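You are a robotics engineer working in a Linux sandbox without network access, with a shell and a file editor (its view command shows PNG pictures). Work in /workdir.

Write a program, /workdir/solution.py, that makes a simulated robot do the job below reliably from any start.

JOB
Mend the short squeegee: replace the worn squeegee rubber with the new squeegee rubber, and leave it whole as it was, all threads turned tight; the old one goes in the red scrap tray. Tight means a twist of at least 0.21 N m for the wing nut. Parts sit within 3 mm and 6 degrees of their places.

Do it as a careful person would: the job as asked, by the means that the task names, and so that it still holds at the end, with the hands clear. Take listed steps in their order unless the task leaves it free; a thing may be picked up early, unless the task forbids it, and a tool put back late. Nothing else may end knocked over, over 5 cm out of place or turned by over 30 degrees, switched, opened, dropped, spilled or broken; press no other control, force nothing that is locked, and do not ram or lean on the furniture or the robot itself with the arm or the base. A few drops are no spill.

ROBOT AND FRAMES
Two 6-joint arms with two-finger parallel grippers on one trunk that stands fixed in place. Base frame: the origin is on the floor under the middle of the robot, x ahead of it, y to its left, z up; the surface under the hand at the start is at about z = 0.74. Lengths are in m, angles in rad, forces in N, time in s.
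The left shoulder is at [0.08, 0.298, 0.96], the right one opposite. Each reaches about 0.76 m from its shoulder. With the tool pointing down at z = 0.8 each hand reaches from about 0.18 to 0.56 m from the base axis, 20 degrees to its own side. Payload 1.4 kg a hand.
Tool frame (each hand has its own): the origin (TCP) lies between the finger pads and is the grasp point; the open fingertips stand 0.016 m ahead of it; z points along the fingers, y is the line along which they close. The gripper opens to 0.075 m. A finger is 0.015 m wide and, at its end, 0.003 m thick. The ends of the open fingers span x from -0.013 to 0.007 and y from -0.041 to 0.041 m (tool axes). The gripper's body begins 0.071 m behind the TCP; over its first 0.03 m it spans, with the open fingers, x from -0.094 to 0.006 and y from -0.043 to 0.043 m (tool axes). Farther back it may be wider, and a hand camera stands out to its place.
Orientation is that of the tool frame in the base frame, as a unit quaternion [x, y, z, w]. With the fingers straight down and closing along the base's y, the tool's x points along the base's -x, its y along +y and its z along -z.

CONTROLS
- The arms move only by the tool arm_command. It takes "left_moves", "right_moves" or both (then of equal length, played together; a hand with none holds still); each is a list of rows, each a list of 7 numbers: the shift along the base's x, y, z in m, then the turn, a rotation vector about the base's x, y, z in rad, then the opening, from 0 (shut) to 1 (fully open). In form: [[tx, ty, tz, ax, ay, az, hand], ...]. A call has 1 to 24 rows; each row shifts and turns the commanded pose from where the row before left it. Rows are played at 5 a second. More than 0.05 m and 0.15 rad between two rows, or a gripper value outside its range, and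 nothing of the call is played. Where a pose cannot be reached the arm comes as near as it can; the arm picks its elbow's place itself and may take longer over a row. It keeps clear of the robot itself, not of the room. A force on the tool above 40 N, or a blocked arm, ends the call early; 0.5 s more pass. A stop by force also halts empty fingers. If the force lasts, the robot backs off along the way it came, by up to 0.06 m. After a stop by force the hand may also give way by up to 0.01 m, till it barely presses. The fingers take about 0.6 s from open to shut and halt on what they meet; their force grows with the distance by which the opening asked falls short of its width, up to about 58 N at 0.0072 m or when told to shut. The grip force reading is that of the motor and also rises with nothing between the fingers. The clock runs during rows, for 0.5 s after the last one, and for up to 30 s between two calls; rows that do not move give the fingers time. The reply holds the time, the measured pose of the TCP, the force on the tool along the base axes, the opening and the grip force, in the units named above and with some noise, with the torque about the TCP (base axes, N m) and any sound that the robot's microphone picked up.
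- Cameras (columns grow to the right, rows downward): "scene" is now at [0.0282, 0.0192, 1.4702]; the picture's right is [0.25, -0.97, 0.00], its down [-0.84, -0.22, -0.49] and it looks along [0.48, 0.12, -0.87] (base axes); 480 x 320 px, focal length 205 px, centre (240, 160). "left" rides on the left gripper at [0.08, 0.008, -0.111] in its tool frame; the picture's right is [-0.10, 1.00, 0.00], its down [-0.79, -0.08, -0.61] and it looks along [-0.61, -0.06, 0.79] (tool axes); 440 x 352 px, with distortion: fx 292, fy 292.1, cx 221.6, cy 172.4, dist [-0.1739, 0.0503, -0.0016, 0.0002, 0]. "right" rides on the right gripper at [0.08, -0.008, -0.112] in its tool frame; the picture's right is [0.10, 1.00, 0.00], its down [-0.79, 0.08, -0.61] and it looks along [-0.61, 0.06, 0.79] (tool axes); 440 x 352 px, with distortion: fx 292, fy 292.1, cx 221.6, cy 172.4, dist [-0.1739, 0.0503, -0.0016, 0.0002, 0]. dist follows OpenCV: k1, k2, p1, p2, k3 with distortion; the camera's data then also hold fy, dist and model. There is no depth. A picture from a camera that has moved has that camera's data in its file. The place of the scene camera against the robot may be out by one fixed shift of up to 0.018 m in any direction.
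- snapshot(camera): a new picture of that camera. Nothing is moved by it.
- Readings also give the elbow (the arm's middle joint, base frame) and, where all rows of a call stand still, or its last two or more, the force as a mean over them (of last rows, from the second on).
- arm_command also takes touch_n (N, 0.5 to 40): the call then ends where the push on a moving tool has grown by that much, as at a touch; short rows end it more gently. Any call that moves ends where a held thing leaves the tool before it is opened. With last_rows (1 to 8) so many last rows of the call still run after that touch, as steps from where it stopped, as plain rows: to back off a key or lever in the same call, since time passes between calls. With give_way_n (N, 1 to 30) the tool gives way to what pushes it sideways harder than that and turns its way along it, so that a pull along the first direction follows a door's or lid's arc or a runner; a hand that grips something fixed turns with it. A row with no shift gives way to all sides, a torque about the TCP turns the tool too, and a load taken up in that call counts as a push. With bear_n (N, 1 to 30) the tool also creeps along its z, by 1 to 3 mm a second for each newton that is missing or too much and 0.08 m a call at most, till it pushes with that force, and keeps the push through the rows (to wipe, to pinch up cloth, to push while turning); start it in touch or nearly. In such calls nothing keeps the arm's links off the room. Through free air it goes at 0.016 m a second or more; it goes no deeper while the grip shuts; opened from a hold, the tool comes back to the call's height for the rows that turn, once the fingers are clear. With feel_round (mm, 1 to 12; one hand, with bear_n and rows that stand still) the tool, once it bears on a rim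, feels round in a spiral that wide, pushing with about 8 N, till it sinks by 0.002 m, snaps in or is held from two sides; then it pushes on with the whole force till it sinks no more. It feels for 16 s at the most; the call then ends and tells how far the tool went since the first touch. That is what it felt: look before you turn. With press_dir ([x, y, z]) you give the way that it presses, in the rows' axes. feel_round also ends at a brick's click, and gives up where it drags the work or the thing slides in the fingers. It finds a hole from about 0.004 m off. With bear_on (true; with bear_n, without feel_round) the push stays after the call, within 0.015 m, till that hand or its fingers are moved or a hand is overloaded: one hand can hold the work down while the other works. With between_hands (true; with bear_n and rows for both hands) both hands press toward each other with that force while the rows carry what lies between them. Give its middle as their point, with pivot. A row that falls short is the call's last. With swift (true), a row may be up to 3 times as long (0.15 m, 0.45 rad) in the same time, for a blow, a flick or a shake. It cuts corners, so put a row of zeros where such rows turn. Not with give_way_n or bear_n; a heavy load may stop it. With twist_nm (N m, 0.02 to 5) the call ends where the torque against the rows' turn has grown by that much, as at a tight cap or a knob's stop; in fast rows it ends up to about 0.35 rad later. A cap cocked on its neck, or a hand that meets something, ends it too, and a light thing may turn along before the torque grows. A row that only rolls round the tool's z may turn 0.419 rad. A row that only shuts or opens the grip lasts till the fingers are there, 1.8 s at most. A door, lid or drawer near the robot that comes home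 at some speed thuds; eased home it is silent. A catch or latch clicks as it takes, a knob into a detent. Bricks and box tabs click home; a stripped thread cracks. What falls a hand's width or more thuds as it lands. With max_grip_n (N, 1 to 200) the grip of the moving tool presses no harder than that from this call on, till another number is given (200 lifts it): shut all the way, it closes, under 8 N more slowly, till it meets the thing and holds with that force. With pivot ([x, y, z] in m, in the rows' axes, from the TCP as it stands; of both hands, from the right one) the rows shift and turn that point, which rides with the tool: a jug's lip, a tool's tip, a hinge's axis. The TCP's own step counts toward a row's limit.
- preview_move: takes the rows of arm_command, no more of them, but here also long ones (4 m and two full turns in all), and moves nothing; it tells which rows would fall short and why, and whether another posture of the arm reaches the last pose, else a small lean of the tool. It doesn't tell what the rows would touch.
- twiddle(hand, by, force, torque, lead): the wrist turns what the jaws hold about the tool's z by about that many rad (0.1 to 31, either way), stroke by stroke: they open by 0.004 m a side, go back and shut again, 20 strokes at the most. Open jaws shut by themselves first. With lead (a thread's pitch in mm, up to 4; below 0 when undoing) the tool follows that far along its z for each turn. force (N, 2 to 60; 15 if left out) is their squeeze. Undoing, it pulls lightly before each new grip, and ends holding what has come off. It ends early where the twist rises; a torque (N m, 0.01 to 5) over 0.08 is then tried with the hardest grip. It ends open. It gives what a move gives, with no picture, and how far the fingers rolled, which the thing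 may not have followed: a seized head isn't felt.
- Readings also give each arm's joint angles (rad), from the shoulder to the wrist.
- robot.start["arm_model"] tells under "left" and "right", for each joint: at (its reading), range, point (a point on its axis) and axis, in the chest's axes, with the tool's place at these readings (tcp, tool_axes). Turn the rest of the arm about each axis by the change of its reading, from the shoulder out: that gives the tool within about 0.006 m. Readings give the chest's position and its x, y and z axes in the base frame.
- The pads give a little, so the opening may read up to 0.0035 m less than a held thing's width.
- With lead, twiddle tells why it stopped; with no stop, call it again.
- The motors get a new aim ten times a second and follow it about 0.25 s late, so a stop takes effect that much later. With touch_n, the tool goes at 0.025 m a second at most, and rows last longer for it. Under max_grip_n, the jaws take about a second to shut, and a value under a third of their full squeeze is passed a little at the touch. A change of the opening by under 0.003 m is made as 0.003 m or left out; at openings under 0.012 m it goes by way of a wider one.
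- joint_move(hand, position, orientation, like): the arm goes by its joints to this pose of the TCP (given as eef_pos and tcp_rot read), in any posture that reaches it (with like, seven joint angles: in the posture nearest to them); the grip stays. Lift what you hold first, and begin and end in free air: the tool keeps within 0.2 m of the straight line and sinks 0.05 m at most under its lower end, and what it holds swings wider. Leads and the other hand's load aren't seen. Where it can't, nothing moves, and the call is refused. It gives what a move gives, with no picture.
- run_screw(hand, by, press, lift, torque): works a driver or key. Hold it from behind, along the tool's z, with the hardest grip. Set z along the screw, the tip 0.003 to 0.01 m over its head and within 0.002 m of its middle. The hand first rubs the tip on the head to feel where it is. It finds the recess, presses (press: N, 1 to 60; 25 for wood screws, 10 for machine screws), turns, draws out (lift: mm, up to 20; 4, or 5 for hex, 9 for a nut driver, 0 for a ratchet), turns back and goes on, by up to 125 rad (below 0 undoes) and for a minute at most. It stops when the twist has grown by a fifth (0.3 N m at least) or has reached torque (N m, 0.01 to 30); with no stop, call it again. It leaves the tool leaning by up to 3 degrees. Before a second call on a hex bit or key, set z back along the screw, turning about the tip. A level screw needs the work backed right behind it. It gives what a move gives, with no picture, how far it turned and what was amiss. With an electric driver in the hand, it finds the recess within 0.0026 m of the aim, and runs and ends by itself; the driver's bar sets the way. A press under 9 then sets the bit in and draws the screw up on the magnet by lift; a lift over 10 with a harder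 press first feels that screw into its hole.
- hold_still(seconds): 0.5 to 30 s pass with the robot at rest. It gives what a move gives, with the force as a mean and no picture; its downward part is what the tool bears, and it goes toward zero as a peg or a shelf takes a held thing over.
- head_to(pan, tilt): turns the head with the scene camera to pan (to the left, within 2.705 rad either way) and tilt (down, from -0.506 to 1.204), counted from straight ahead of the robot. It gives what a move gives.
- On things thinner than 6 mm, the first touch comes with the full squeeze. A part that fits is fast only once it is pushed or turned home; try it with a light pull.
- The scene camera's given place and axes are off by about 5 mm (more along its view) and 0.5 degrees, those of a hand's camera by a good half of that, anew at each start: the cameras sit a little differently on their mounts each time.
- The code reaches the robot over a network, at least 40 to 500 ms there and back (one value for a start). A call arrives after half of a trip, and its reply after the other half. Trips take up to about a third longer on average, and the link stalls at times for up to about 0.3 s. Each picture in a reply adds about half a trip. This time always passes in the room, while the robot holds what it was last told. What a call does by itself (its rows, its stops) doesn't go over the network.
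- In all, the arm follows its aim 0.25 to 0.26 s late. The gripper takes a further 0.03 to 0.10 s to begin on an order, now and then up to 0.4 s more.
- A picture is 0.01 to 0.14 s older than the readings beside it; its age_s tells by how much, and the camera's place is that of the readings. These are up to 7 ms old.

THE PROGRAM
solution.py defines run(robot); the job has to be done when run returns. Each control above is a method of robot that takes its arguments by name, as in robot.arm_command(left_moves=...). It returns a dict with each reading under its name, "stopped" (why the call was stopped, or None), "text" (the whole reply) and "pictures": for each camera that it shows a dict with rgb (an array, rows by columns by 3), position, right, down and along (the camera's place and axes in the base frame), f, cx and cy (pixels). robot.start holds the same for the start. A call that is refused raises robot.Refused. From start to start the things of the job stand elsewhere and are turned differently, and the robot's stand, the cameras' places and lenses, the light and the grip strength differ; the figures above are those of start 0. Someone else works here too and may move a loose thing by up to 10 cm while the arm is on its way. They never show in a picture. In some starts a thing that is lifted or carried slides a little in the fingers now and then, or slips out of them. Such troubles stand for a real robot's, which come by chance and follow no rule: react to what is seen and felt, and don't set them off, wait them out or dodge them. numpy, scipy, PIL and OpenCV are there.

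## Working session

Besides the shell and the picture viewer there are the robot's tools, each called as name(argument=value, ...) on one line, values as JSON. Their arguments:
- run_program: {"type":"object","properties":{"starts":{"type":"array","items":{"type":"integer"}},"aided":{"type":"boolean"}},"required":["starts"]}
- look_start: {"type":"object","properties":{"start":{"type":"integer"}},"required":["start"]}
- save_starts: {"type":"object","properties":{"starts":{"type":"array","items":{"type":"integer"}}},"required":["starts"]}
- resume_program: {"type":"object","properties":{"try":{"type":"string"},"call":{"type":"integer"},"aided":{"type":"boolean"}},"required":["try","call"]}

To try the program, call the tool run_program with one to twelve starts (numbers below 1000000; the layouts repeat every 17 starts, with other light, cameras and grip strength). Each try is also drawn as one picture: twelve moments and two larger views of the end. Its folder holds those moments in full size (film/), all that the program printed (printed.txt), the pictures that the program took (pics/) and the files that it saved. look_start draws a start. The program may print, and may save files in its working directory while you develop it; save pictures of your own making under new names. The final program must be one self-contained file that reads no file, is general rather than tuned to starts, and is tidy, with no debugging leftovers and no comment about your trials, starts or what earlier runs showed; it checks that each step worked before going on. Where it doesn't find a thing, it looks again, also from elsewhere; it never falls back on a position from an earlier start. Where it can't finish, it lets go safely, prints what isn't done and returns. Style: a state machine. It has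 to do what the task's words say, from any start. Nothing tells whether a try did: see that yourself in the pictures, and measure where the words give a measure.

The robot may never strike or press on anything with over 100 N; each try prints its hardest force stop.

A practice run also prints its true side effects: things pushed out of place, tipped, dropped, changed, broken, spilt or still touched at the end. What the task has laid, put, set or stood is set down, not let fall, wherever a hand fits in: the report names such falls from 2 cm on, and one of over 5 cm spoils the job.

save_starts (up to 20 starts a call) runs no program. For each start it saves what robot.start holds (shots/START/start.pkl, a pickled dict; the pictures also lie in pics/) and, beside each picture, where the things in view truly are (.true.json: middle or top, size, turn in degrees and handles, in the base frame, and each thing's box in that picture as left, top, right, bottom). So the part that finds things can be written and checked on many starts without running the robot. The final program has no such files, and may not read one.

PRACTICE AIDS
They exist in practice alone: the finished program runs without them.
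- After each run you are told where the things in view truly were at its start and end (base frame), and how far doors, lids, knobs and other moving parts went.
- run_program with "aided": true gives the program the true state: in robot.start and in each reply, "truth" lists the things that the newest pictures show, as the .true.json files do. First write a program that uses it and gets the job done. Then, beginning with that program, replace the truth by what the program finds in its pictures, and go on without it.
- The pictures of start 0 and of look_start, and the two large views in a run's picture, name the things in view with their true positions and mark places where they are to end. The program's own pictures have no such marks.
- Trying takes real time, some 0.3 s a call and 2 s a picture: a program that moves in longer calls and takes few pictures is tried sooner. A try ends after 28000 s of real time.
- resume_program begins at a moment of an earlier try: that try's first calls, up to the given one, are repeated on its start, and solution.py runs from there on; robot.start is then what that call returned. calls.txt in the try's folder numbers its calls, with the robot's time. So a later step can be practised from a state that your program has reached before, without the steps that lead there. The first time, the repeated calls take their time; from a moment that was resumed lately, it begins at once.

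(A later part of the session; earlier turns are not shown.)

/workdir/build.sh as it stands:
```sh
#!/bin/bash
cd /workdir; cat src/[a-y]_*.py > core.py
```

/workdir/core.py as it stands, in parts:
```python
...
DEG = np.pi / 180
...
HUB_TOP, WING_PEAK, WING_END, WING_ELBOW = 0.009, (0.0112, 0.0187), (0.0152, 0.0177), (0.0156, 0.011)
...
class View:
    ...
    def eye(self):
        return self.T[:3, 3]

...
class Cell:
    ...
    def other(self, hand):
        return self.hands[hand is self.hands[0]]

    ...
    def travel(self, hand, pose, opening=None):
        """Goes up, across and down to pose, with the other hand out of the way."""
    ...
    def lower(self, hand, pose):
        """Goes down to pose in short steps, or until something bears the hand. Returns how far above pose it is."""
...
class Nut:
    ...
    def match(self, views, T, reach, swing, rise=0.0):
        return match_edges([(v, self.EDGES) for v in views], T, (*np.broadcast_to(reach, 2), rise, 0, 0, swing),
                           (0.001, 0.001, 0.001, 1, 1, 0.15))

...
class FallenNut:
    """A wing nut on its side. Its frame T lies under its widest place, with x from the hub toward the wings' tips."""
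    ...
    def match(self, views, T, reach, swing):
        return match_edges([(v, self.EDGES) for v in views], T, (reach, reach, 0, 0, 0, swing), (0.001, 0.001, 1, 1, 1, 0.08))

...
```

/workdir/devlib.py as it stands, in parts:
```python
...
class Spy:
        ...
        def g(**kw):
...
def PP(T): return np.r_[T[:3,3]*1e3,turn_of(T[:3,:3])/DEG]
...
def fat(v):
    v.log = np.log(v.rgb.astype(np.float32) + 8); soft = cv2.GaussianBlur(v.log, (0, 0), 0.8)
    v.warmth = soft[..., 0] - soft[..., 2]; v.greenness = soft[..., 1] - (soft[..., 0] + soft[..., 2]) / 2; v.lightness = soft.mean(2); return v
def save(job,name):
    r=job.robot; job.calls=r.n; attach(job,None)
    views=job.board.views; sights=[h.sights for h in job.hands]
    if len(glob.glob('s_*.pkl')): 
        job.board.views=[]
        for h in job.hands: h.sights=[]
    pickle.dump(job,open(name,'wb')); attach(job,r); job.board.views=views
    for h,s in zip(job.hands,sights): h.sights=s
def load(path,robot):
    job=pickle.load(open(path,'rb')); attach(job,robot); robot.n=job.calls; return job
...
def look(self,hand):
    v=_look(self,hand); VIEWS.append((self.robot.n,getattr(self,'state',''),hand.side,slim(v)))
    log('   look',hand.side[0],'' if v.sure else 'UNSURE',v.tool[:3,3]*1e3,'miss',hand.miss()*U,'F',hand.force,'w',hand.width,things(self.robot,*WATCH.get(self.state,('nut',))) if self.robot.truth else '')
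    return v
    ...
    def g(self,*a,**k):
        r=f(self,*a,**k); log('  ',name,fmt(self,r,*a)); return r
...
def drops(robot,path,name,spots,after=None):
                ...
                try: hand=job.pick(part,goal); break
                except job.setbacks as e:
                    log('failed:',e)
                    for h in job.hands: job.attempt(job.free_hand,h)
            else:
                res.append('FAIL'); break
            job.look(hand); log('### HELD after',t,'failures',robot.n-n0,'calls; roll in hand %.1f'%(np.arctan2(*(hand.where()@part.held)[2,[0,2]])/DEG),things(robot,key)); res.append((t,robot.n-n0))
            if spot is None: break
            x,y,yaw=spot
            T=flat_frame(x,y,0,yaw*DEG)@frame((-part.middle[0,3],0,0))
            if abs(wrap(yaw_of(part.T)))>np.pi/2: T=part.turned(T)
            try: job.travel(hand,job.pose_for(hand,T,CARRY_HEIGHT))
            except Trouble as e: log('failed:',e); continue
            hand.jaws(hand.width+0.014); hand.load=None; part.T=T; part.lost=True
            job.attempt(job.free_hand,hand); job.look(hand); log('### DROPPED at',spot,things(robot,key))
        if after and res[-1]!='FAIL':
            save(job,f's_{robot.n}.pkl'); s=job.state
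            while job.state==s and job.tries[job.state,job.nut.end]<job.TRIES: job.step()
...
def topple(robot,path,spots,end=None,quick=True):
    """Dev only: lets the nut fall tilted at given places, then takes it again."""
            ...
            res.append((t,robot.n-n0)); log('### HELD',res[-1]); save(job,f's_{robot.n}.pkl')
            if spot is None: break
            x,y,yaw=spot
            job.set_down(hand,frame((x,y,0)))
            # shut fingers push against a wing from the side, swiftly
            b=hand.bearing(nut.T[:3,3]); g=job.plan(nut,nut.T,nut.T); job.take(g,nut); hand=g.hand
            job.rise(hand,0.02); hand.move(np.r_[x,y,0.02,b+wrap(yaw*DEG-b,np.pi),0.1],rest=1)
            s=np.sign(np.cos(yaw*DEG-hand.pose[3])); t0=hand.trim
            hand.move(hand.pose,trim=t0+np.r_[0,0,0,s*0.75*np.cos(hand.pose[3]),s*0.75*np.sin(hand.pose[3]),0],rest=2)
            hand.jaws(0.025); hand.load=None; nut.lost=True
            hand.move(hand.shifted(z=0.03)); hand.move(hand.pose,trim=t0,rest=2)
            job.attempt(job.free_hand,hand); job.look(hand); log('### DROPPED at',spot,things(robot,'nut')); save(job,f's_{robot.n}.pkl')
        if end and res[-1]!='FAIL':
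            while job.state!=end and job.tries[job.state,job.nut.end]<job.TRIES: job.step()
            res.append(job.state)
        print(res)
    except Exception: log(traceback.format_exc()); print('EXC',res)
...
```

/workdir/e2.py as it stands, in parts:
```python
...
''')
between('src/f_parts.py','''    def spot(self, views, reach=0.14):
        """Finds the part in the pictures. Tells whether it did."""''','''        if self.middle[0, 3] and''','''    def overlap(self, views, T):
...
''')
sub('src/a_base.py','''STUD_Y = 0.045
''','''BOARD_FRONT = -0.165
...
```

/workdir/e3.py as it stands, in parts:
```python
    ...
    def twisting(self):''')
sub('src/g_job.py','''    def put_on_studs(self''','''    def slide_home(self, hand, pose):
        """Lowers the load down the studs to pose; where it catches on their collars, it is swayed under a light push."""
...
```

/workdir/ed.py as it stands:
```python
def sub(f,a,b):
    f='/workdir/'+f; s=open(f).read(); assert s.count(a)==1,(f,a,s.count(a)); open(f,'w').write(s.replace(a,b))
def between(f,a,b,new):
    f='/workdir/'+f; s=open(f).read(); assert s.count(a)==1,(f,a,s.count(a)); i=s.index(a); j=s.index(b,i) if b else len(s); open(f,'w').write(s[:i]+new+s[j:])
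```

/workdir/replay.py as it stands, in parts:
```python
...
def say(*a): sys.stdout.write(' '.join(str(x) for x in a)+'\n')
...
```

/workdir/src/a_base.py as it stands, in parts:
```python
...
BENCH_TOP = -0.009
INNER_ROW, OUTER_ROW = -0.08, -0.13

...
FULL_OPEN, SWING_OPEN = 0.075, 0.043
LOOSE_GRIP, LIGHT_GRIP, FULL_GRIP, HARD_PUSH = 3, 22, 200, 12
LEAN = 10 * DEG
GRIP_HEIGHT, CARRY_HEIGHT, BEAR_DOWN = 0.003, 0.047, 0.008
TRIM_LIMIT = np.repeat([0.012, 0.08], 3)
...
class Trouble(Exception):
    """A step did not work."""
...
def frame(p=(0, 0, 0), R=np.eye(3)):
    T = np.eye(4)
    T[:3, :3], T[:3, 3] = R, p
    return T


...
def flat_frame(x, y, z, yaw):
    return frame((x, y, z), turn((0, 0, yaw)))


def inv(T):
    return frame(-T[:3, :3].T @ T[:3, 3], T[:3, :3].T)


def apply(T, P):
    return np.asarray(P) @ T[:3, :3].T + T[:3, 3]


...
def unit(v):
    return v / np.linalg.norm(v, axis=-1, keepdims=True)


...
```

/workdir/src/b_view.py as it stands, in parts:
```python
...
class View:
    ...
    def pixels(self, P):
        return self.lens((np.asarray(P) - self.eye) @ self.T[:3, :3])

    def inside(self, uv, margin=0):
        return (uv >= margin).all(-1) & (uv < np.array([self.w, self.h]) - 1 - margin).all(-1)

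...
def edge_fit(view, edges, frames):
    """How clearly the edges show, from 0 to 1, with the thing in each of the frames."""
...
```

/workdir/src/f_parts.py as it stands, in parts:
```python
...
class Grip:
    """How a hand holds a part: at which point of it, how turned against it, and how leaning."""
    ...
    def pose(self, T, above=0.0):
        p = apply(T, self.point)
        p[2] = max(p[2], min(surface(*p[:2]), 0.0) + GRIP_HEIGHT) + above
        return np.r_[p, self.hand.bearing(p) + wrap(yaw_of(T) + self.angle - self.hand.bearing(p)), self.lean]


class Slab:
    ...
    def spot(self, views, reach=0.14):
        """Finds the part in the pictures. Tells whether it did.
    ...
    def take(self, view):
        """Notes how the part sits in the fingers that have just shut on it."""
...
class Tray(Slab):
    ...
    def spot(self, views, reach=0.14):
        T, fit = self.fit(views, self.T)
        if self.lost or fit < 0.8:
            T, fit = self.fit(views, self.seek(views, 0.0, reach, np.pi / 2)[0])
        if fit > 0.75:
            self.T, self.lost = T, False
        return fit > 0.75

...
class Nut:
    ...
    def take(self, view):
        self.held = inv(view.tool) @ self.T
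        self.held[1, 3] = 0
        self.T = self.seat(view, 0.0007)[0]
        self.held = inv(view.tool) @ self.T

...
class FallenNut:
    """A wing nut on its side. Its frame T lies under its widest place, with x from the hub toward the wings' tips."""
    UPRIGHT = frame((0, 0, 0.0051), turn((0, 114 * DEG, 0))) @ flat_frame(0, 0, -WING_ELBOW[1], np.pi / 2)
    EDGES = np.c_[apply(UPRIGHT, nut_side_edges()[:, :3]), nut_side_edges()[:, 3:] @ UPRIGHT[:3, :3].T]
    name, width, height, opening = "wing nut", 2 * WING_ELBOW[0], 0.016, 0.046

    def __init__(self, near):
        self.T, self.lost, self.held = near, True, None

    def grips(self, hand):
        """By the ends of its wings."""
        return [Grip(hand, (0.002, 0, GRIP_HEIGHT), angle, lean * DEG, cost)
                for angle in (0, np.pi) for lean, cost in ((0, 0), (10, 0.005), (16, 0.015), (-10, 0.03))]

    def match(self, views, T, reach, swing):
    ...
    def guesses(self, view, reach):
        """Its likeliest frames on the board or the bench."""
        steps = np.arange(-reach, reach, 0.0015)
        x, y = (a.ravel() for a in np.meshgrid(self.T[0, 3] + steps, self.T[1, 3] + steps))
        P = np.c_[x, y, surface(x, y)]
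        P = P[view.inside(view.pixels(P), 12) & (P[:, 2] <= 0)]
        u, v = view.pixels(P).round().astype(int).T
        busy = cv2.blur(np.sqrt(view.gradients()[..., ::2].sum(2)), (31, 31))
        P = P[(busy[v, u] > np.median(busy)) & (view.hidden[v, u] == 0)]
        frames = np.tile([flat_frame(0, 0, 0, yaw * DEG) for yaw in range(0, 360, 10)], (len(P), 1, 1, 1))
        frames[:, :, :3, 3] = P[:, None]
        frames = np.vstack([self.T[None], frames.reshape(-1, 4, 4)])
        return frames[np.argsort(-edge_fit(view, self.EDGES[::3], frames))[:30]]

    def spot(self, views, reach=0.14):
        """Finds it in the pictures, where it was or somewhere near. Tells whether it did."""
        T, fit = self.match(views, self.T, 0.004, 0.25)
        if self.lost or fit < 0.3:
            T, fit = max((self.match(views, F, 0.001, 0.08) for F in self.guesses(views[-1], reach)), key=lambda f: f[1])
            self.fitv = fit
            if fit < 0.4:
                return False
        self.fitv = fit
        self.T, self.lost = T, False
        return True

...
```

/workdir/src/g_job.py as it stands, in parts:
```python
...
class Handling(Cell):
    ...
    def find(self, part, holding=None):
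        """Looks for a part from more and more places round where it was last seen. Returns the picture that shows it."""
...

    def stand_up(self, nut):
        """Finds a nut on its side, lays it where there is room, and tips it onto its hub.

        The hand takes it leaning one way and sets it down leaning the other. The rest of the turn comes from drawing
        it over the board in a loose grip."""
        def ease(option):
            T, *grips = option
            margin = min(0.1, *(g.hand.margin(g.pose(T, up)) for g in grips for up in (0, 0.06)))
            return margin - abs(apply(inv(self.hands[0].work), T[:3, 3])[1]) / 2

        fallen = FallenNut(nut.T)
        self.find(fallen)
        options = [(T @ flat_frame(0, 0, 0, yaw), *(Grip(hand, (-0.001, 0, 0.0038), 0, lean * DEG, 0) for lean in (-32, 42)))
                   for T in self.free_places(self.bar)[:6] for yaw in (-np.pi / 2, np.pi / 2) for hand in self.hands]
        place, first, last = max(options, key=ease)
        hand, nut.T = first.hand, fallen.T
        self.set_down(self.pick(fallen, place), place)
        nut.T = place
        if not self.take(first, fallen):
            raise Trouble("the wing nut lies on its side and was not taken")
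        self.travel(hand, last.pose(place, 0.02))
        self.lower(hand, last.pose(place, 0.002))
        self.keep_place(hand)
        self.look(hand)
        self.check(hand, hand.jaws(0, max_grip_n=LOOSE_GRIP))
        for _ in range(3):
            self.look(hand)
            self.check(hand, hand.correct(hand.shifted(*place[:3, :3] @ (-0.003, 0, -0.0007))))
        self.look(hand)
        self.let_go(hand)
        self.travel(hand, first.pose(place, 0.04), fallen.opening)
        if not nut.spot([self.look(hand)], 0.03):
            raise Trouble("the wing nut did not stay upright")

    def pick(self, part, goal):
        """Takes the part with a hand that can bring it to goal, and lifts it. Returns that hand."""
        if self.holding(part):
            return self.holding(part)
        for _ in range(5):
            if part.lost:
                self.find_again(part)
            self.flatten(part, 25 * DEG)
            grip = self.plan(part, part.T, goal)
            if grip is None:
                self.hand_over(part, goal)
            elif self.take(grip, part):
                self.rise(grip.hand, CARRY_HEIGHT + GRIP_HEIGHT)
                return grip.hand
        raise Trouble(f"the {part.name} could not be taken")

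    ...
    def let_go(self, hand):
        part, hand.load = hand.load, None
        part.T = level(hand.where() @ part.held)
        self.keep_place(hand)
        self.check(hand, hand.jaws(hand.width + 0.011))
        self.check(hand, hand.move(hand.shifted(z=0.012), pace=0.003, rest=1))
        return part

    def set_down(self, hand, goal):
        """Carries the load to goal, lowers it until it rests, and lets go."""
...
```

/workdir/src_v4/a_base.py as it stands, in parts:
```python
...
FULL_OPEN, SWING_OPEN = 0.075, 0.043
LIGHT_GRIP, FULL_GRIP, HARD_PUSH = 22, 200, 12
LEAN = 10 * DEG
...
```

```bash
cd /workdir; cat > nb.py <<'E'
import sys,re
run,a,b=sys.argv[1],int(sys.argv[2]),int(sys.argv[3]); mode=sys.argv[4] if len(sys.argv)>4 else ''
for l in open(f'/workdir/runs/{run}/dev.txt'):
    m=re.match(r'\[(\d+)\]',l)
    if m and not a<=int(m.group(1))<=b: continue
    if ' look ' in l:
        if 'l' not in mode: continue
        m=re.search(r"^(\[\d+\]).*?look (\w) *(\w*) *\[([^\]]*)\].*miss \[([^\]]*)\] F \[([^\]]*)\] w ([0-9.]+)(.*)",l.strip())
        r=lambda s,n=3:' '.join('%.1f'%float(x) for x in s.split()[:n])
        t=[x for x in re.findall(r"\('wing nut', ([^)]*)\)",m.group(8)) if '781]' not in x]
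        print(m.group(1),m.group(2),m.group(3),r(m.group(4)),'m',r(m.group(5)),'F',r(m.group(6)),'w',m.group(7),*t)
    elif 'step:' not in l and 'swing' not in l: print(l.strip()[:150].replace(', 0.0',''))
E
python nb.py 071_start90 215 999 l; python nb.py 071_start19 240 999 l
```

```text
[216] r  -111.3 29.0 24.7 m 0.8 1.4 0.3 F -0.5 -0.8 1.9 w 0.0298 [345, -60, 758], 40, 0
[216]    spot (1, True, [-110.5, 30.5, 41.6])
[218] r  -111.2 30.4 2.1 m 0.7 0.2 0.9 F -0.7 -1.3 2.4 w 0.0298 [345, -60, 758], 40, 0
[218]    spot (1, True, [-110.4, 30.6, 41.2])
[220] r  -112.1 31.6 2.0 m 1.6 -1.1 1.0 F 1.0 0.5 3.3 w 0.0118 [344, -58, 759], 40, 0
[229] r  -114.3 31.0 48.5 m 4.3 -1.0 1.5 F 3.4 3.3 -1.7 w 0.0248 [348, -59, 758], 55, 0
[229] ### DROPPED at (-0.113, 60) [('wing nut', [348, -59, 758], 55, 0), ('wing nut', [455, -135, 781], -90, 0)]
[232] r  -112.9 34.1 97.1 m 1.1 -2.3 2.9 F 3.6 4.4 -1.1 w 0.075 [348, -59, 758], 55, 0
[232]    spot ('FALLEN', False, [-111.8, 31.8, -0.0, -0.0, 41.2], 0.29)
[234] r  -80.3 0.1 100.6 m 0.3 -0.1 -0.6 F -4.6 -3.6 -0.6 w 0.075 [348, -59, 758], 55, 0
[234]    spot ('FALLEN', False, [-111.8, 31.8, -0.0, -0.0, 41.2], 0.37)
[236] r  -169.4 1.7 100.5 m -0.6 -1.7 -0.5 F -3.5 -3.1 -0.5 w 0.075 [348, -59, 758], 55, 0
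[236]    spot ('FALLEN', False, [-111.8, 31.8, -0.0, -0.0, 41.2], 0.27)
[238] r  -82.9 96.3 99.5 m 2.9 3.7 0.6 F -5.8 -5.9 -0.4 w 0.075 [348, -59, 758], 55, 0
[238]    spot ('FALLEN', False, [-111.8, 31.8, -0.0, -0.0, 41.2], 0.35)
[240] r  -171.6 102.0 97.4 m 1.6 -2.0 2.6 F -4.6 -6.3 -0.3 w 0.075 [348, -59, 758], 55, 0
[240]    spot ('FALLEN', False, [-111.8, 31.8, -0.0, -0.0, 41.2], 0.25)
[242] r  18.9 -6.1 100.6 m 1.1 6.1 -0.6 F -8.2 -3.8 -0.2 w 0.075 [348, -59, 758], 55, 0
[242]    spot ('FALLEN', False, [-111.8, 31.8, -0.0, -0.0, 41.2], 0.26)
[244] r  -81.2 -101.9 99.7 m 1.2 1.9 0.3 F 4.3 2.7 -0.3 w 0.075 [348, -59, 758], 55, 0
[244]    spot ('FALLEN', False, [-111.8, 31.8, -0.0, -0.0, 41.2], 0.4)
[246] r  -167.4 -99.4 100.2 m -2.6 -0.6 -0.2 F 0.7 -1.2 0.2 w 0.075 [348, -59, 758], 55, 0
[246]    spot ('FALLEN', False, [-111.8, 31.8, -0.0, -0.0, 41.2], 0.33)
[248] r  6.3 87.8 99.1 m 1.8 3.1 0.9 F 3.2 1.5 1.3 w 0.075 [348, -59, 758], 55, 0
[248]    spot ('FALLEN', False, [-111.8, 31.8, -0.0, -0.0, 41.2], 0.33)
[251] l  -85.8 202.2 100.8 m 5.8 -2.2 -0.8 F -3.4 3.0 0.6 w 0.075 [348, -59, 758], 55, 0
[251]    spot ('FALLEN', True, [-35.2, -139.0, -46.9], 0.42)
[255] r  -33.9 -144.9 36.6 m -0.0 4.5 0.4 F 0.4 -1.2 2.3 w 0.0461 [348, -59, 758], 55, 0
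[255]    spot ('FALLEN', False, [-35.2, -139.0, -46.9], 0.35)
[258] r  -37.8 -143.5 98.6 m 2.6 4.5 1.4 F 2.8 0.6 -0.6 w 0.075 [348, -59, 758], 55, 0
[258]    spot ('FALLEN', False, [-35.2, -139.0, -46.9], 0.33)
[260] r  -84.4 -103.1 99.0 m 4.4 3.1 1.0 F 3.8 1.1 -0.5 w 0.075 [348, -59, 758], 55, 0
[260]    spot ('FALLEN', False, [-35.2, -139.0, -46.9], 0.37)
[262] r  18.9 -101.2 100.5 m 1.1 1.2 -0.6 F -6.0 -1.5 -1.3 w 0.075 [348, -59, 758], 55, 0
[262]    spot ('FALLEN', False, [-35.2, -139.0, -46.9], 0.31)
[264] r  -82.9 -203.5 100.0 m 2.9 3.5 -0.0 F 4.9 0.0 -0.2 w 0.075 [348, -59, 758], 55, 0
[264]    spot ('FALLEN', True, [181.6, -119.6, -9.0, -2.5], 0.43)
[264] Traceback (most recent call last):
File "/workdir/devlib.py", line 186, in topple
if quick and nut.lost and t==0: job.stand_up(nut)
~~~~~~~~~~~~^^^^^
File "/workdir/core.py", line 1694, in stand_up
self.set_down(self.pick(fallen, place), place)
~~~~~~~~~^^^^^^^^^^^^^^^
File "/workdir/core.py", line 1722, in pick
self.hand_over(part, goal)
~~~~~~~~~~~~~~^^^^^^^^^^^^
File "/workdir/core.py", line 1753, in hand_over
for place in self.free_places(part):
~~~~~~~~~~~~~~~~^^^^^^
File "/workdir/core.py", line 1557, in free_places
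places = [frame((x - part.middle[0, 3], y, 0)) for x in (INNER_ROW, OUTER_ROW) for y in np.arange(-0.24, 0.254)]
^^^^^^^^^^^
AttributeError: 'FallenNut' object has no attribute 'middle'

[240] l  20.0 1.4 102.1 m -0.0 -1.4 -2.1 F -5.5 3.2 -0.1 w 0.075 [298, 139, 758], 73, 0
[240]    spot ('FALLEN', False, [-109.7, 30.9, -0.0, -0.0, -34.0], 0.29)
[242] l  -81.4 -99.3 98.3 m 1.4 -0.7 1.7 F -0.1 0.4 -1.3 w 0.075 [298, 139, 758], 73, 0
[242]    spot ('FALLEN', False, [-109.7, 30.9, -0.0, -0.0, -34.0], 0.34)
[244] l  -167.8 -103.4 100.4 m -2.2 3.4 -0.4 F -3.4 5.3 -0.2 w 0.075 [298, 139, 758], 73, 0
[244]    spot ('FALLEN', False, [-109.7, 30.9, -0.0, -0.0, -34.0], 0.2)
[246] l  18.0 100.5 100.6 m 2.0 -0.5 -0.6 F -5.2 1.2 -1.0 w 0.075 [298, 139, 758], 73, 0
[246]    spot ('FALLEN', False, [-109.7, 30.9, -0.0, -0.0, -34.0], 0.31)
[248] l  -81.3 199.7 100.5 m 1.3 0.3 -0.6 F 4.7 0.1 0.2 w 0.075 [298, 139, 758], 73, 0
[248]    spot ('FALLEN', False, [-109.7, 30.9, -0.0, -0.0, -34.0], 0.34)
[250] l  -165.2 200.2 101.3 m -4.8 -0.2 -1.4 F -1.6 -0.9 2.2 w 0.075 [298, 139, 758], 73, 0
[250]    spot ('FALLEN', False, [-109.7, 30.9, -0.0, -0.0, -34.0], 0.28)
[252] l  21.5 -101.7 102.8 m -1.5 1.6 -2.8 F -7.5 6.3 -0.5 w 0.075 [298, 139, 758], 73, 0
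[252]    spot ('FALLEN', False, [-109.7, 30.9, -0.0, -0.0, -34.0], 0.31)
[254] l  20.0 203.2 100.1 m -0.0 -3.2 -0.1 F 2.1 0.4 0.8 w 0.075 [298, 139, 758], 73, 0
[254]    spot ('FALLEN', True, [232.5, -49.0, -9.0, -21.4], 0.42)
[254] Traceback (most recent call last):
File "/workdir/devlib.py", line 186, in topple
if quick and nut.lost and t==0: job.stand_up(nut)
~~~~~~~~~~~~^^^^^
File "/workdir/core.py", line 1694, in stand_up
self.set_down(self.pick(fallen, place), place)
~~~~~~~~~^^^^^^^^^^^^^^^
File "/workdir/core.py", line 1722, in pick
self.hand_over(part, goal)
~~~~~~~~~~~~~~^^^^^^^^^^^^
File "/workdir/core.py", line 1753, in hand_over
for place in self.free_places(part):
~~~~~~~~~~~~~~~~^^^^^^
File "/workdir/core.py", line 1557, in free_places
places = [frame((x - part.middle[0, 3], y, 0)) for x in (INNER_ROW, OUTER_ROW) for y in np.arange(-0.24, 0.254)]
^^^^^^^^^^^
AttributeError: 'FallenNut' object has no attribute 'middle'
```

```bash
cd /workdir; python - <<'E'
from ed import *
s=open('devlib.py').read()
s=s.replace('s*0.75*np.cos(hand.pose[3]),s*0.75*np.sin(hand.pose[3])','s*1.08*np.cos(hand.pose[3]),s*1.08*np.sin(hand.pose[3])')
open('devlib.py','w').write(s)
sub('src/f_parts.py','''    name, width, height, opening = "wing nut", 2 * WING_ELBOW[0], 0.016, 0.046
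''','''    name, width, height, opening = "wing nut", 2 * WING_ELBOW[0], 0.016, 0.046
    middle, half = np.eye(4), np.array([0.01, WING_ELBOW[0], 0.008])
''')
sub('src/f_parts.py','if fit < 0.4:\n                return False\n        self.fitv','if fit < 0.48:\n                return False\n        self.fitv')
E
./build.sh; ls runs/071_start90/*.pkl runs/071_start19/*.pkl
```

```text
runs/071_start19/s_177.pkl
runs/071_start19/s_194.pkl
runs/071_start19/s_227.pkl
runs/071_start19/views.pkl
runs/071_start90/s_182.pkl
runs/071_start90/s_199.pkl
runs/071_start90/s_229.pkl
runs/071_start90/views.pkl
```

```bash
cd /workdir; cat > solution.py <<'E'
import sys; sys.path.insert(0,'/workdir')
from devlib import *
def run(robot): topple(robot,'/workdir/runs/071_start90/s_199.pkl',[(-0.11,0.03,60)],quick=2)
E
```

```text
(no output)
```

resume_program(try="071_start90", call=199, aided=true)

```text
start 90: the program ran to its end; ended at 478 s after 127 calls; force stops 0; side effects: squeegee nut0 is still touched; picture: runs/072_start90/film.png
truly, at the start (base frame, m): new squeegee rubber middle [0.469, 0.145, 0.761], turned -90.0 degrees; clamp bar middle [0.455, -0.09, 0.768], turned -90.0 degrees; wing nut middle [0.455, -0.045, 0.781], turned -90.0 degrees; wing nut middle [0.455, -0.135, 0.781], turned -90.0 degrees; worn squeegee rubber middle [0.443, -0.09, 0.759], turned -90.0 degrees; red scrap tray top [0.475, -0.33, 0.753], turned -90.0 degrees; red scrap tray middle [0.475, -0.33, 0.761], turned -90.0 degrees; squeegee work board middle [0.425, -0.09, 0.748], turned -90.0 degrees; squeegee holder middle [0.479, -0.09, 0.767], turned -90.0 degrees
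truly, at the end (base frame, m): new squeegee rubber middle [0.47, 0.145, 0.761], turned -90.0 degrees; clamp bar middle [0.455, -0.09, 0.768], turned -90.0 degrees; wing nut middle [0.378, -0.185, 0.806], turned -12.0 degrees; wing nut middle [0.455, -0.135, 0.781], turned -90.0 degrees; worn squeegee rubber middle [0.444, -0.09, 0.759], turned -90.0 degrees; red scrap tray top [0.475, -0.33, 0.753], turned -90.0 degrees; squeegee work board middle [0.425, -0.09, 0.748], turned -90.0 degrees; squeegee holder middle [0.479, -0.09, 0.767], turned -90.0 degrees; red scrap tray middle [0.475, -0.33, 0.761], turned -90.0 degrees; printed yellow t-shirt middle [0.491, 0.52, 0.775], its own corners (two of the hem, then the upper outer ends) [[0.572, 0.515, 0.742], [0.496, 0.497, 0.741], [0.475, 0.618, 0.741], [0.552, 0.447, 0.743]], the middle of its top edge [0.399, 0.573, 0.742], 17% lying open; squeegee leaflet middle [0.74, -0.081, 0.873], turned -90.0 degrees
[(0, 0), (0, 93)]
```

```bash
cd /workdir; python nb.py 072_start90 228 999 l; cat > mv.py <<'E'
import sys,pickle; sys.path.insert(0,'/workdir')
import os; os.chdir('/tmp')
from replay import *
from PIL import ImageDraw
V={n:v for n,s,side,v in pickle.load(open(f'/workdir/runs/{sys.argv[1]}/views.pkl','rb'))}
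ns=[int(a) for a in sys.argv[3:]]; c=4
W=Image.new('RGB',(374*c,300*((len(ns)+c-1)//c)))
for k,n in enumerate(ns):
    i=Image.fromarray(V[n].rgb).resize((374,300),Image.BICUBIC); ImageDraw.Draw(i).text((3,3),str(n),fill=(255,0,255)); W.paste(i,(374*(k%c),300*(k//c)))
W.save('/workdir/'+sys.argv[2])
E
```

```text
[233] r  -117.8 33.2 49.0 m 1.1 -1.2 0.9 F 0.4 0.3 -2.9 w 0.0248 [324, -52, 755], 82, 114
[233] ### DROPPED at (-0.113, 60) [('wing nut', [324, -52, 755], 82, 114), ('wing nut', [455, -135, 781], -90, 0)]
[236] r  -110.0 32.9 99.8 m -0.6 -2.6 0.2 F 4.3 4.5 -0.7 w 0.075 [324, -52, 755], 82, 114
[236]    spot ('FALLEN', False, [-110.6, 30.3, -0.0, -0.0, -0.0, 41.0], 0.47)
[238] r  -78.7 0.9 103.3 m -1.3 -0.9 -3.3 F -2.7 -2.6 0.3 w 0.075 [324, -52, 755], 82, 114
[238]    spot ('FALLEN', True, [-132.7, 38.7, 173.1], 0.53)
[241] r  -132.0 34.5 40.4 m -2.6 4.4 -3.4 F -0.7 0.1 3.0 w 0.0461 [324, -52, 755], 82, 114
[241]    spot ('FALLEN', True, [-133.1, 38.6, 172.2], 0.48)
[243] r  -132.6 37.8 21.3 m -2.5 1.1 0.7 F -0.0 -0.2 2.2 w 0.0461 [324, -52, 755], 82, 114
[243]    spot ('FALLEN', True, [-133.0, 38.6, 171.8], 0.49)
[245] r  -133.9 38.9 3.7 m -1.1 0.0 -0.7 F -0.4 -0.5 1.9 w 0.0461 [324, -52, 755], 82, 114
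[245]    spot ('FALLEN', True, [-133.0, 38.6, 171.0], 0.51)
[247] r  -134.0 39.0 3.5 m -1.0 -0.1 -0.5 F 1.0 0.6 2.8 w 0.0307 [324, -51, 755], 82, 114
[257] r  -79.2 -80.3 35.0 m -0.8 1.3 -6.5 F 0.6 0.7 2.7 w 0.0307 [376, -172, 786], 2, 114
[262]    lower (np.float64(1.2), [1.61, -1.03, 10.43])
[265] r  -79.9 -80.6 14.5 m -0.4 1.5 0.7 F -0.1 -0.5 -3.5 w 0.0418 [376, -173, 755], 0, 114
[265]    spot ('FALLEN', True, [-79.9, -81.6, 89.7], 0.46)
[269] r  -79.0 -80.6 39.1 m -0.9 -2.0 -1.3 F -1.8 -0.6 2.0 w 0.0458 [376, -173, 755], 0, 114
[269]    spot ('FALLEN', True, [-79.9, -81.7, 89.5], 0.46)
[271] r  -80.7 -82.4 22.2 m 0.8 -0.3 0.6 F -3.3 -2.6 1.9 w 0.0458 [376, -173, 755], 0, 114
[271]    spot ('FALLEN', True, [-79.8, -81.6, 90.5], 0.48)
[273] r  -81.0 -83.3 6.3 m 1.2 0.7 -2.5 F -1.5 -1.1 4.3 w 0.0458 [376, -173, 755], 0, 114
[273]    spot ('FALLEN', True, [-79.7, -81.7, 89.1], 0.48)
[275] r  -80.9 -83.4 7.9 m 1.2 0.7 -4.1 F -5.1 -3.9 7.8 w 0.0454 [376, -173, 755], 0, 114
[275]    spot ('FALLEN', True, [-79.7, -81.9, 91.4], 0.48)
[277] r  -81.1 -83.9 4.9 m 1.4 1.0 -1.1 F -0.2 3.0 7.7 w 0.0458 [376, -173, 755], 0, 114 [452, -135, 782], -90, 6
[277]    spot ('FALLEN', True, [-79.7, -81.8, 91.1], 0.49)
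[279] r  -81.7 -86.6 4.7 m 2.1 3.7 -0.9 F -0.3 2.4 4.8 w 0.031 [374, -175, 755], 2, 113
[294]    lower (np.float64(4.2), [-3.65, -0.63, 4.58])
[295] r  -79.9 -81.8 10.5 m 0.6 1.4 -0.5 F -3.6 -0.6 4.6 w 0.031 [375, -172, 760], -2, 38
[297] r  -78.8 -81.5 10.5 m -0.4 1.1 -0.4 F -3.7 -0.5 2.8 w 0.0317 [376, -172, 760], -2, 38
[299] r  -77.7 -83.2 11.8 m -1.6 -0.1 -2.4 F -2.2 0.8 -0.3 w 0.0318 [378, -174, 762], -2, 38
[301] r  -77.2 -86.5 11.3 m -2.1 0.1 -2.6 F -0.4 1.0 1.8 w 0.0318 [378, -177, 761], -2, 38
[303] r  -78.2 -87.5 10.4 m -1.1 -1.9 -2.4 F -0.2 0.6 5.2 w 0.0318 [377, -178, 760], -2, 38
[309] r  -80.0 -79.7 45.0 m -0.0 -1.3 -1.2 F -0.5 -0.2 1.8 w 0.0458 [377, -186, 758], -12, 0
[309]    spot (1, True, [-78.7, -96.0, 166.3])
[313] r  -78.2 -96.2 44.6 m -0.5 0.2 -4.6 F -1.0 0.3 2.2 w 0.0298 [377, -186, 758], -12, 0
[313]    spot (1, True, [-78.7, -96.0, 167.5])
[315] r  -77.5 -96.0 25.6 m -1.2 -0.0 -0.6 F -1.2 -0.4 2.0 w 0.0298 [377, -186, 758], -12, 0
[315]    spot (1, True, [-78.6, -96.0, 167.9])
[317] r  -78.0 -96.6 2.5 m -0.6 0.7 0.5 F -0.1 0.3 2.1 w 0.0298 [377, -186, 758], -12, 0
[317]    spot (1, True, [-78.6, -95.8, 168.7])
[319] r  -78.0 -96.7 2.4 m -0.6 0.7 0.6 F -2.2 -0.9 2.5 w 0.0118 [377, -186, 759], -12, 0
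[326] ### HELD (0, 93)
```

```bash
cd /workdir; python mv.py 072_start90 my/a.png 238 245 271 275 277 295 303 309; ls runs/072_start90/film
```

```text
00_0s.png
01_21s.png
02_47s.png
03_78s.png
04_105s.png
05_133s.png
06_169s.png
07_212s.png
08_263s.png
09_327s.png
10_403s.png
11_478s.png
```

View /workdir/my/a.png

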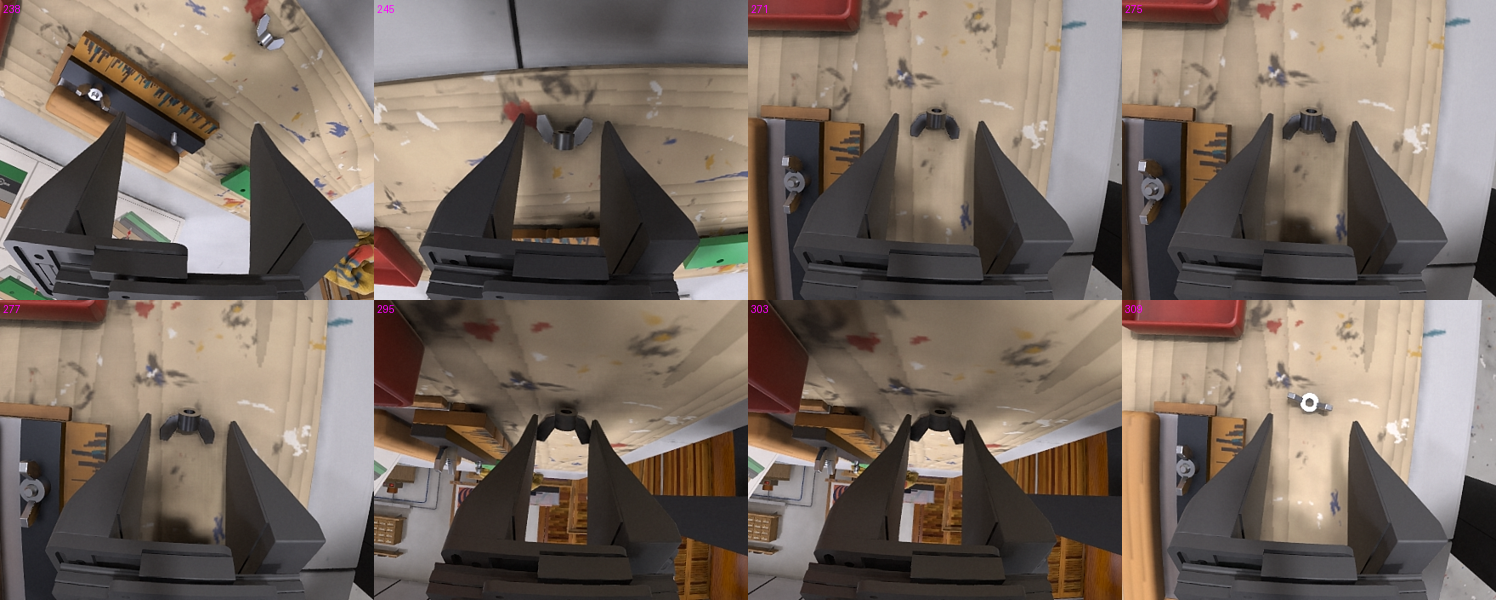

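View /workdir/runs/072_start90/film.png

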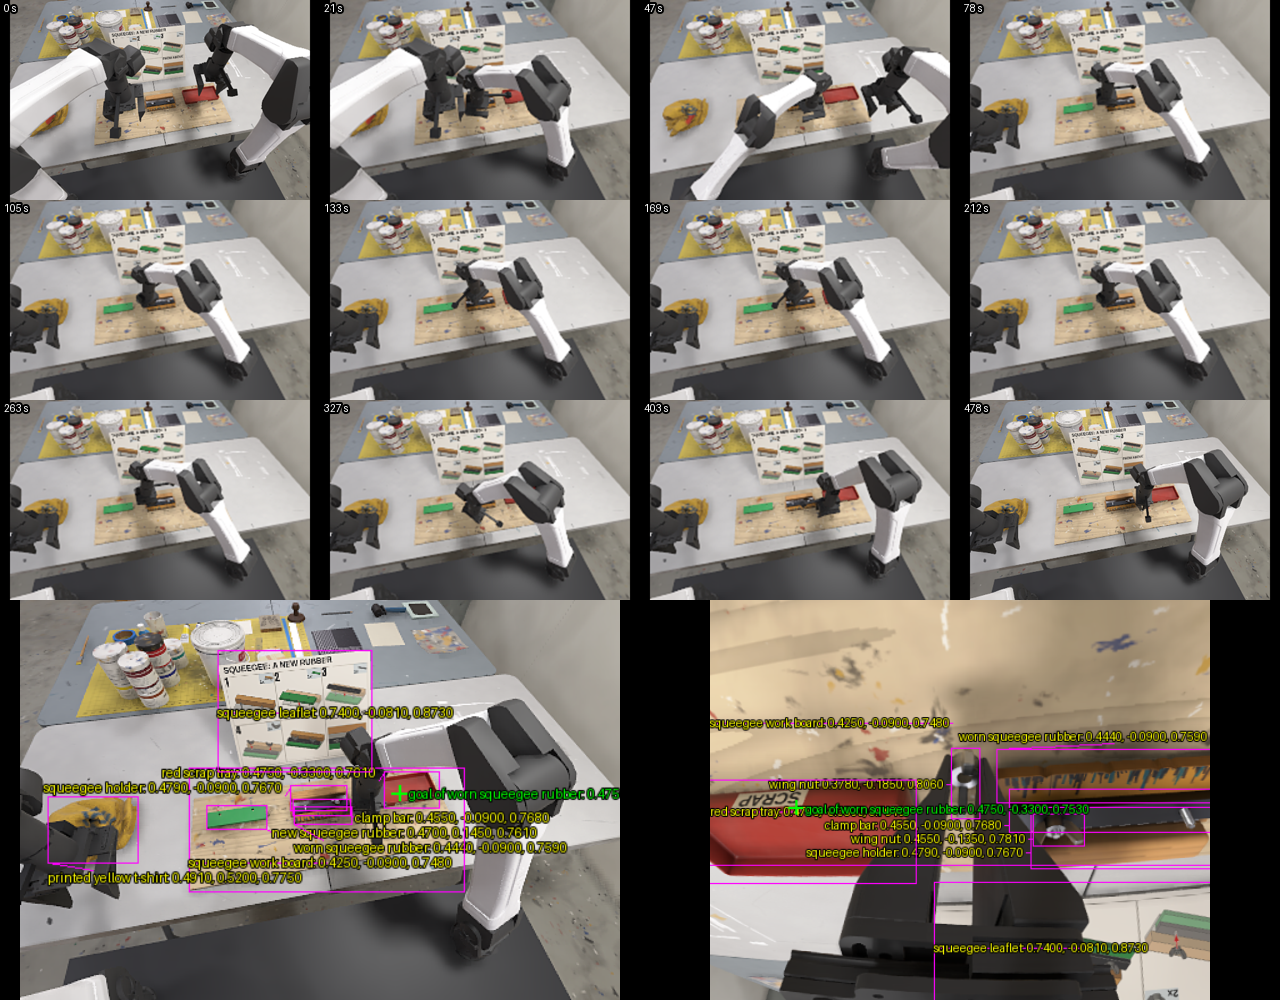

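```bash
cd /workdir; cat > /tmp/ov.py <<'E'
import sys,pickle; sys.path.insert(0,'/workdir')
from replay import *
from devlib import fat
V={n:v for n,s,side,v in pickle.load(open('/workdir/runs/072_start90/views.pkl','rb'))}
ims=[]
for n in (236,238,241,245,265,269,273,277):
    v=fat(V[n]); T=flat_frame(-0.133,0.0386,0,172*DEG) if n<250 else flat_frame(-0.0798,-0.0817,0,90*DEG)
    f=FallenNut(T); T,fit=f.match([v],T,0.002,0.1)
    c=v.pixels(apply(T,(0,0,0.005))).astype(int); r=45; S=4
    im=cv2.resize(np.pad(v.rgb,((r,r),(r,r),(0,0)))[c[1]:c[1]+2*r,c[0]:c[0]+2*r,::-1].copy(),None,fx=S,fy=S,interpolation=cv2.INTER_CUBIC)
    for e in f.EDGES:
        q=edge_fit(v,e[None],T[None])[0]
        p=(v.pixels(apply(T,e[:3]))-c+r+0.5)*S; cv2.circle(im,tuple(p.astype(int).tolist()),1,(0,255,0) if q>0.3 else (0,0,255),-1)
    cv2.putText(im,'%d %.2f'%(n,fit),(5,15),0,0.5,(255,0,255)); ims.append(im)
cv2.imwrite('/workdir/my/a.png',np.vstack([np.hstack(ims[:4]),np.hstack(ims[4:])]))
E
cd /tmp; python ov.py
```

```text
(no output)
```

View /workdir/my/a.png

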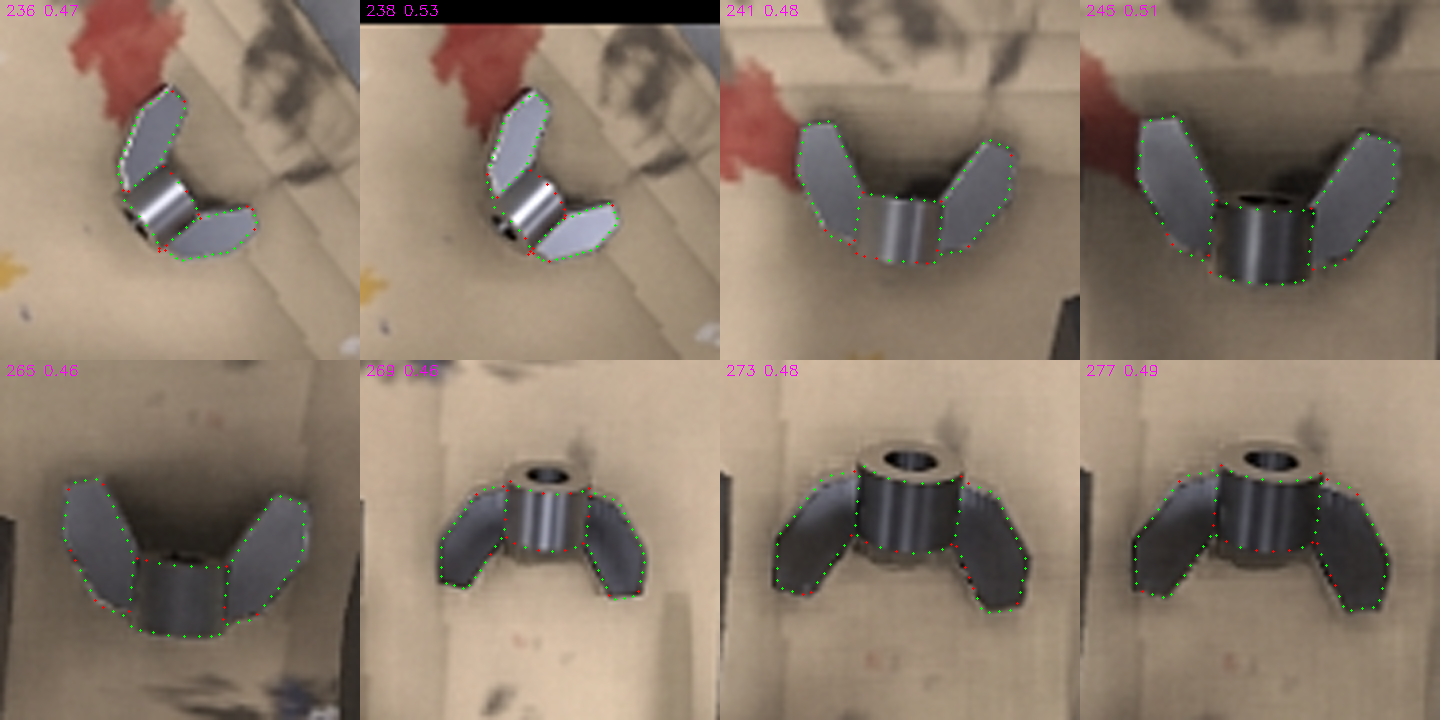

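```bash
cd /workdir; python - <<'E'
from ed import *
sub('src/f_parts.py','''        P = P[view.inside(view.pixels(P), 12) & (P[:, 2] <= 0)]
''','''        P = P[view.inside(view.pixels(P), 20) & (P[:, 2] <= 0) & (unit(view.eye - P)[:, 2] > 0.75)]
''')
sub('src/f_parts.py','"""Its likeliest frames on the board or the bench."""','"""Its likeliest frames on the board or the bench, where the camera looks down steeply."""')
E
./build.sh; cat > /tmp/neg.py <<'E'
import sys,pickle,time; sys.path.insert(0,'/workdir')
from replay import *
from devlib import fat
rng=np.random.default_rng(0); res=[]
for f in sorted(glob.glob('/workdir/runs/*/views.pkl'))[int(sys.argv[1])::2]:
    if '072' in f or '019' in f: continue
    try: V=[(n,v) for n,s,side,v in pickle.load(open(f,'rb')) if v.tool[2,3]>0.06]
    except Exception as e: continue
    out=[]
    for k in rng.permutation(len(V))[:(20 if '071' in f else 6)]:
        n,v=V[k]; fat(v); t=time.time(); p=FallenNut(flat_frame(*v.tool[:2,3],0,0))
        T,fit=max((p.match([v],F,0.001,0.08) for F in p.guesses(v,0.2)),key=lambda f:f[1])
        out.append((round(float(fit),2),n,PP(T)[:2].round().tolist(),round(time.time()-t,1)))
    say(f.split('/')[3],sorted(out)[::-1][:3])
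E
cd /tmp; (timeout 550 python neg.py 0 > n0.txt & timeout 550 python neg.py 1 > n1.txt; wait); cat n0.txt n1.txt
```

```text
016_start9 []
022_start1 [(0.27, 304, [-33.0, -7.0], 0.2), (0.26, 164, [-36.0, 74.0], 0.2)]
022_start26 [(0.33, 156, [24.0, 83.0], 0.2), (0.2, 327, [-34.0, -47.0], 0.1)]
033_start9 [(0.24, 621, [17.0, 258.0], 0.5), (0.21, 591, [53.0, 17.0], 0.3), (0.2, 589, [130.0, 11.0], 0.2)]
044_start23 []
049_start40 [(0.29, 911, [84.0, -249.0], 0.7), (0.28, 913, [84.0, -250.0], 0.7), (0.22, 908, [18.0, -91.0], 0.2)]
052_start1 [(0.29, 692, [73.0, 224.0], 0.2), (0.26, 694, [6.0, 293.0], 0.6), (0.25, 686, [-45.0, 70.0], 0.5)]
055_start128 []
055_start162 []
055_start49 []
055_start94 []
069_start76 [(0.22, 171, [100.0, 28.0], 0.2), (0.21, 175, [100.0, 28.0], 0.2), (0.21, 169, [-35.0, -21.0], 0.2)]
071_start90 [(0.33, 246, [-24.0, -83.0], 0.5), (0.32, 264, [-17.0, -271.0], 0.3), (0.32, 260, [-21.0, -232.0], 0.3)]
018_start0 [(0.24, 710, [-79.0, 55.0], 0.2), (0.24, 465, [-73.0, -54.0], 0.2), (0.22, 423, [-42.0, -162.0], 0.2)]
022_start14 [(0.21, 149, [53.0, 37.0], 0.2), (0.2, 292, [-33.0, -12.0], 0.1)]
022_start9 [(0.28, 165, [18.0, 91.0], 0.2), (0.18, 342, [-16.0, -91.0], 0.1), (0.16, 327, [-37.0, -63.0], 0.1)]
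035_start27 [(0.31, 390, [-124.0, 53.0], 0.2), (0.2, 388, [13.0, -94.0], 0.2)]
048_start40 []
051_start1 [(0.25, 686, [-46.0, 70.0], 0.5), (0.23, 688, [-8.0, 179.0], 0.3), (0.22, 682, [3.0, 159.0], 0.3)]
055_start111 []
055_start145 []
055_start179 []
055_start77 []
061_start37 [(0.31, 413, [84.0, -298.0], 0.6), (0.24, 417, [-7.0, -80.0], 0.2), (0.24, 389, [71.0, -178.0], 0.3)]
071_start19 [(0.31, 246, [72.0, 225.0], 0.3), (0.26, 254, [75.0, 225.0], 0.4), (0.26, 232, [-35.0, 13.0], 0.2)]
```

```bash
cd /workdir; python - <<'E'
from ed import *
sub('src/f_parts.py','if fit < 0.48:\n                return False\n        self.fitv','if fit < 0.38:\n                return False\n        self.fitv')
sub('src/f_parts.py','2 * WING_ELBOW[0], 0.016, 0.046','2 * WING_ELBOW[0], 0.016, 0.043')
sub('src/a_base.py','LOOSE_GRIP, LIGHT_GRIP, FULL_GRIP, HARD_PUSH = 3, 22, 200, 12','LIGHT_GRIP, FULL_GRIP, HARD_PUSH = 22, 200, 12')
sub('src/a_base.py','INNER_ROW, OUTER_ROW = -0.08, -0.13','INNER_ROW, MIDDLE_ROW, OUTER_ROW = -0.08, -0.11, -0.13')
sub('src/a_base.py','LEAN = 10 * DEG\n','LEAN, FARTHEST_LEANS = 10 * DEG, (-30 * DEG, 47 * DEG)\n')
between('src/g_job.py','    def stand_up(self, nut):','    def pick(self, part, goal):','''    def stand_up(self, nut):
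        """Finds a nut on its side, lays it where there is room, and tips it onto its hub.

        The hand takes it leaning far one way, and sets it down leaning far the other."""
        def ease(option):
            T, *grips = option
            margin = min(0.1, *(g.hand.margin(g.pose(T, up)) for g in grips for up in (0, 0.06)))
            room = min(0.035, *(self.room(nut, T @ frame((x, 0, 0))) for x in (-0.02, 0.03, 0.08)))
            return 2 * margin + 6 * room - abs(apply(inv(self.hands[0].work), T[:3, 3])[1]) / 2

        fallen = FallenNut(nut.T)
        self.find(fallen)
        options = [(flat_frame(MIDDLE_ROW, y, 0, yaw), *(Grip(hand, (-0.001, 0, 0.0038), 0, lean, 0) for lean in FARTHEST_LEANS))
                   for y in np.arange(-0.2, 0.21, 0.04) for yaw in (-np.pi / 2, np.pi / 2) for hand in self.hands]
        place, first, last = max(options, key=ease)
        hand, nut.T = first.hand, fallen.T
        self.set_down(self.pick(fallen, place), place)
        nut.T = place
        if self.take(first, fallen):
            self.travel(hand, last.pose(place, 0.02))
            self.lower(hand, last.pose(place, 0.002))
            self.look(hand)
            self.let_go(hand)
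        self.travel(hand, first.pose(place, 0.06))
        if not nut.spot([self.look(hand)], 0.03):
            raise Trouble("the wing nut still lies on its side")

''')
sub('devlib.py','            x,y,yaw=spot\n            job.set_down(hand,frame((x,y,0)))','            x,y,yaw=spot[:3]\n            if len(spot)>3: core.FARTHEST_LEANS=(-30*DEG,spot[3]*DEG)\n            job.set_down(hand,frame((x,y,0)))')
E
./build.sh; cat > solution.py <<'E'
import sys; sys.path.insert(0,'/workdir')
from devlib import *
def run(robot): topple(robot,'/workdir/runs/071_start19/s_194.pkl',[(-0.11,0.03,0,47),(-0.1,0.15,180,41),(-0.09,-0.1,270,37),(-0.09,0.05,120,33)],quick=2)
E
```

```text
(no output)
```

resume_program(try="071_start19", call=194, aided=true)

```text
start 19: the program ran to its end; ended at 605 s after 203 calls; force stops 0; side effects: none; picture: runs/073_start19/film.png
truly, at the start (base frame, m): new squeegee rubber middle [0.419, 0.345, 0.761], turned -90.0 degrees; clamp bar middle [0.405, 0.11, 0.768], turned -90.0 degrees; wing nut middle [0.405, 0.155, 0.781], turned -90.0 degrees; wing nut middle [0.405, 0.065, 0.781], turned -90.0 degrees; worn squeegee rubber middle [0.393, 0.11, 0.759], turned -90.0 degrees; red scrap tray top [0.425, -0.13, 0.753], turned -90.0 degrees; squeegee work board middle [0.375, 0.11, 0.748], turned -90.0 degrees; squeegee holder middle [0.429, 0.11, 0.767], turned -90.0 degrees; red scrap tray middle [0.425, -0.13, 0.761], turned -90.0 degrees; squeegee leaflet middle [0.668, 0.117, 0.873], turned -92.0 degrees
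truly, at the end (base frame, m): new squeegee rubber middle [0.419, 0.345, 0.761], turned -90.0 degrees; clamp bar middle [0.405, 0.11, 0.768], turned -90.0 degrees; wing nut middle [0.405, 0.065, 0.781], turned -90.0 degrees; worn squeegee rubber middle [0.394, 0.11, 0.759], turned -90.0 degrees; red scrap tray top [0.425, -0.13, 0.753], turned -90.0 degrees; squeegee holder middle [0.429, 0.11, 0.767], turned -90.0 degrees; squeegee work board middle [0.375, 0.11, 0.748], turned -90.0 degrees; squeegee leaflet middle [0.668, 0.117, 0.873], turned -92.0 degrees; red scrap tray middle [0.425, -0.13, 0.761], turned -90.0 degrees
[(0, 0), (0, 113), 'FAIL']
```

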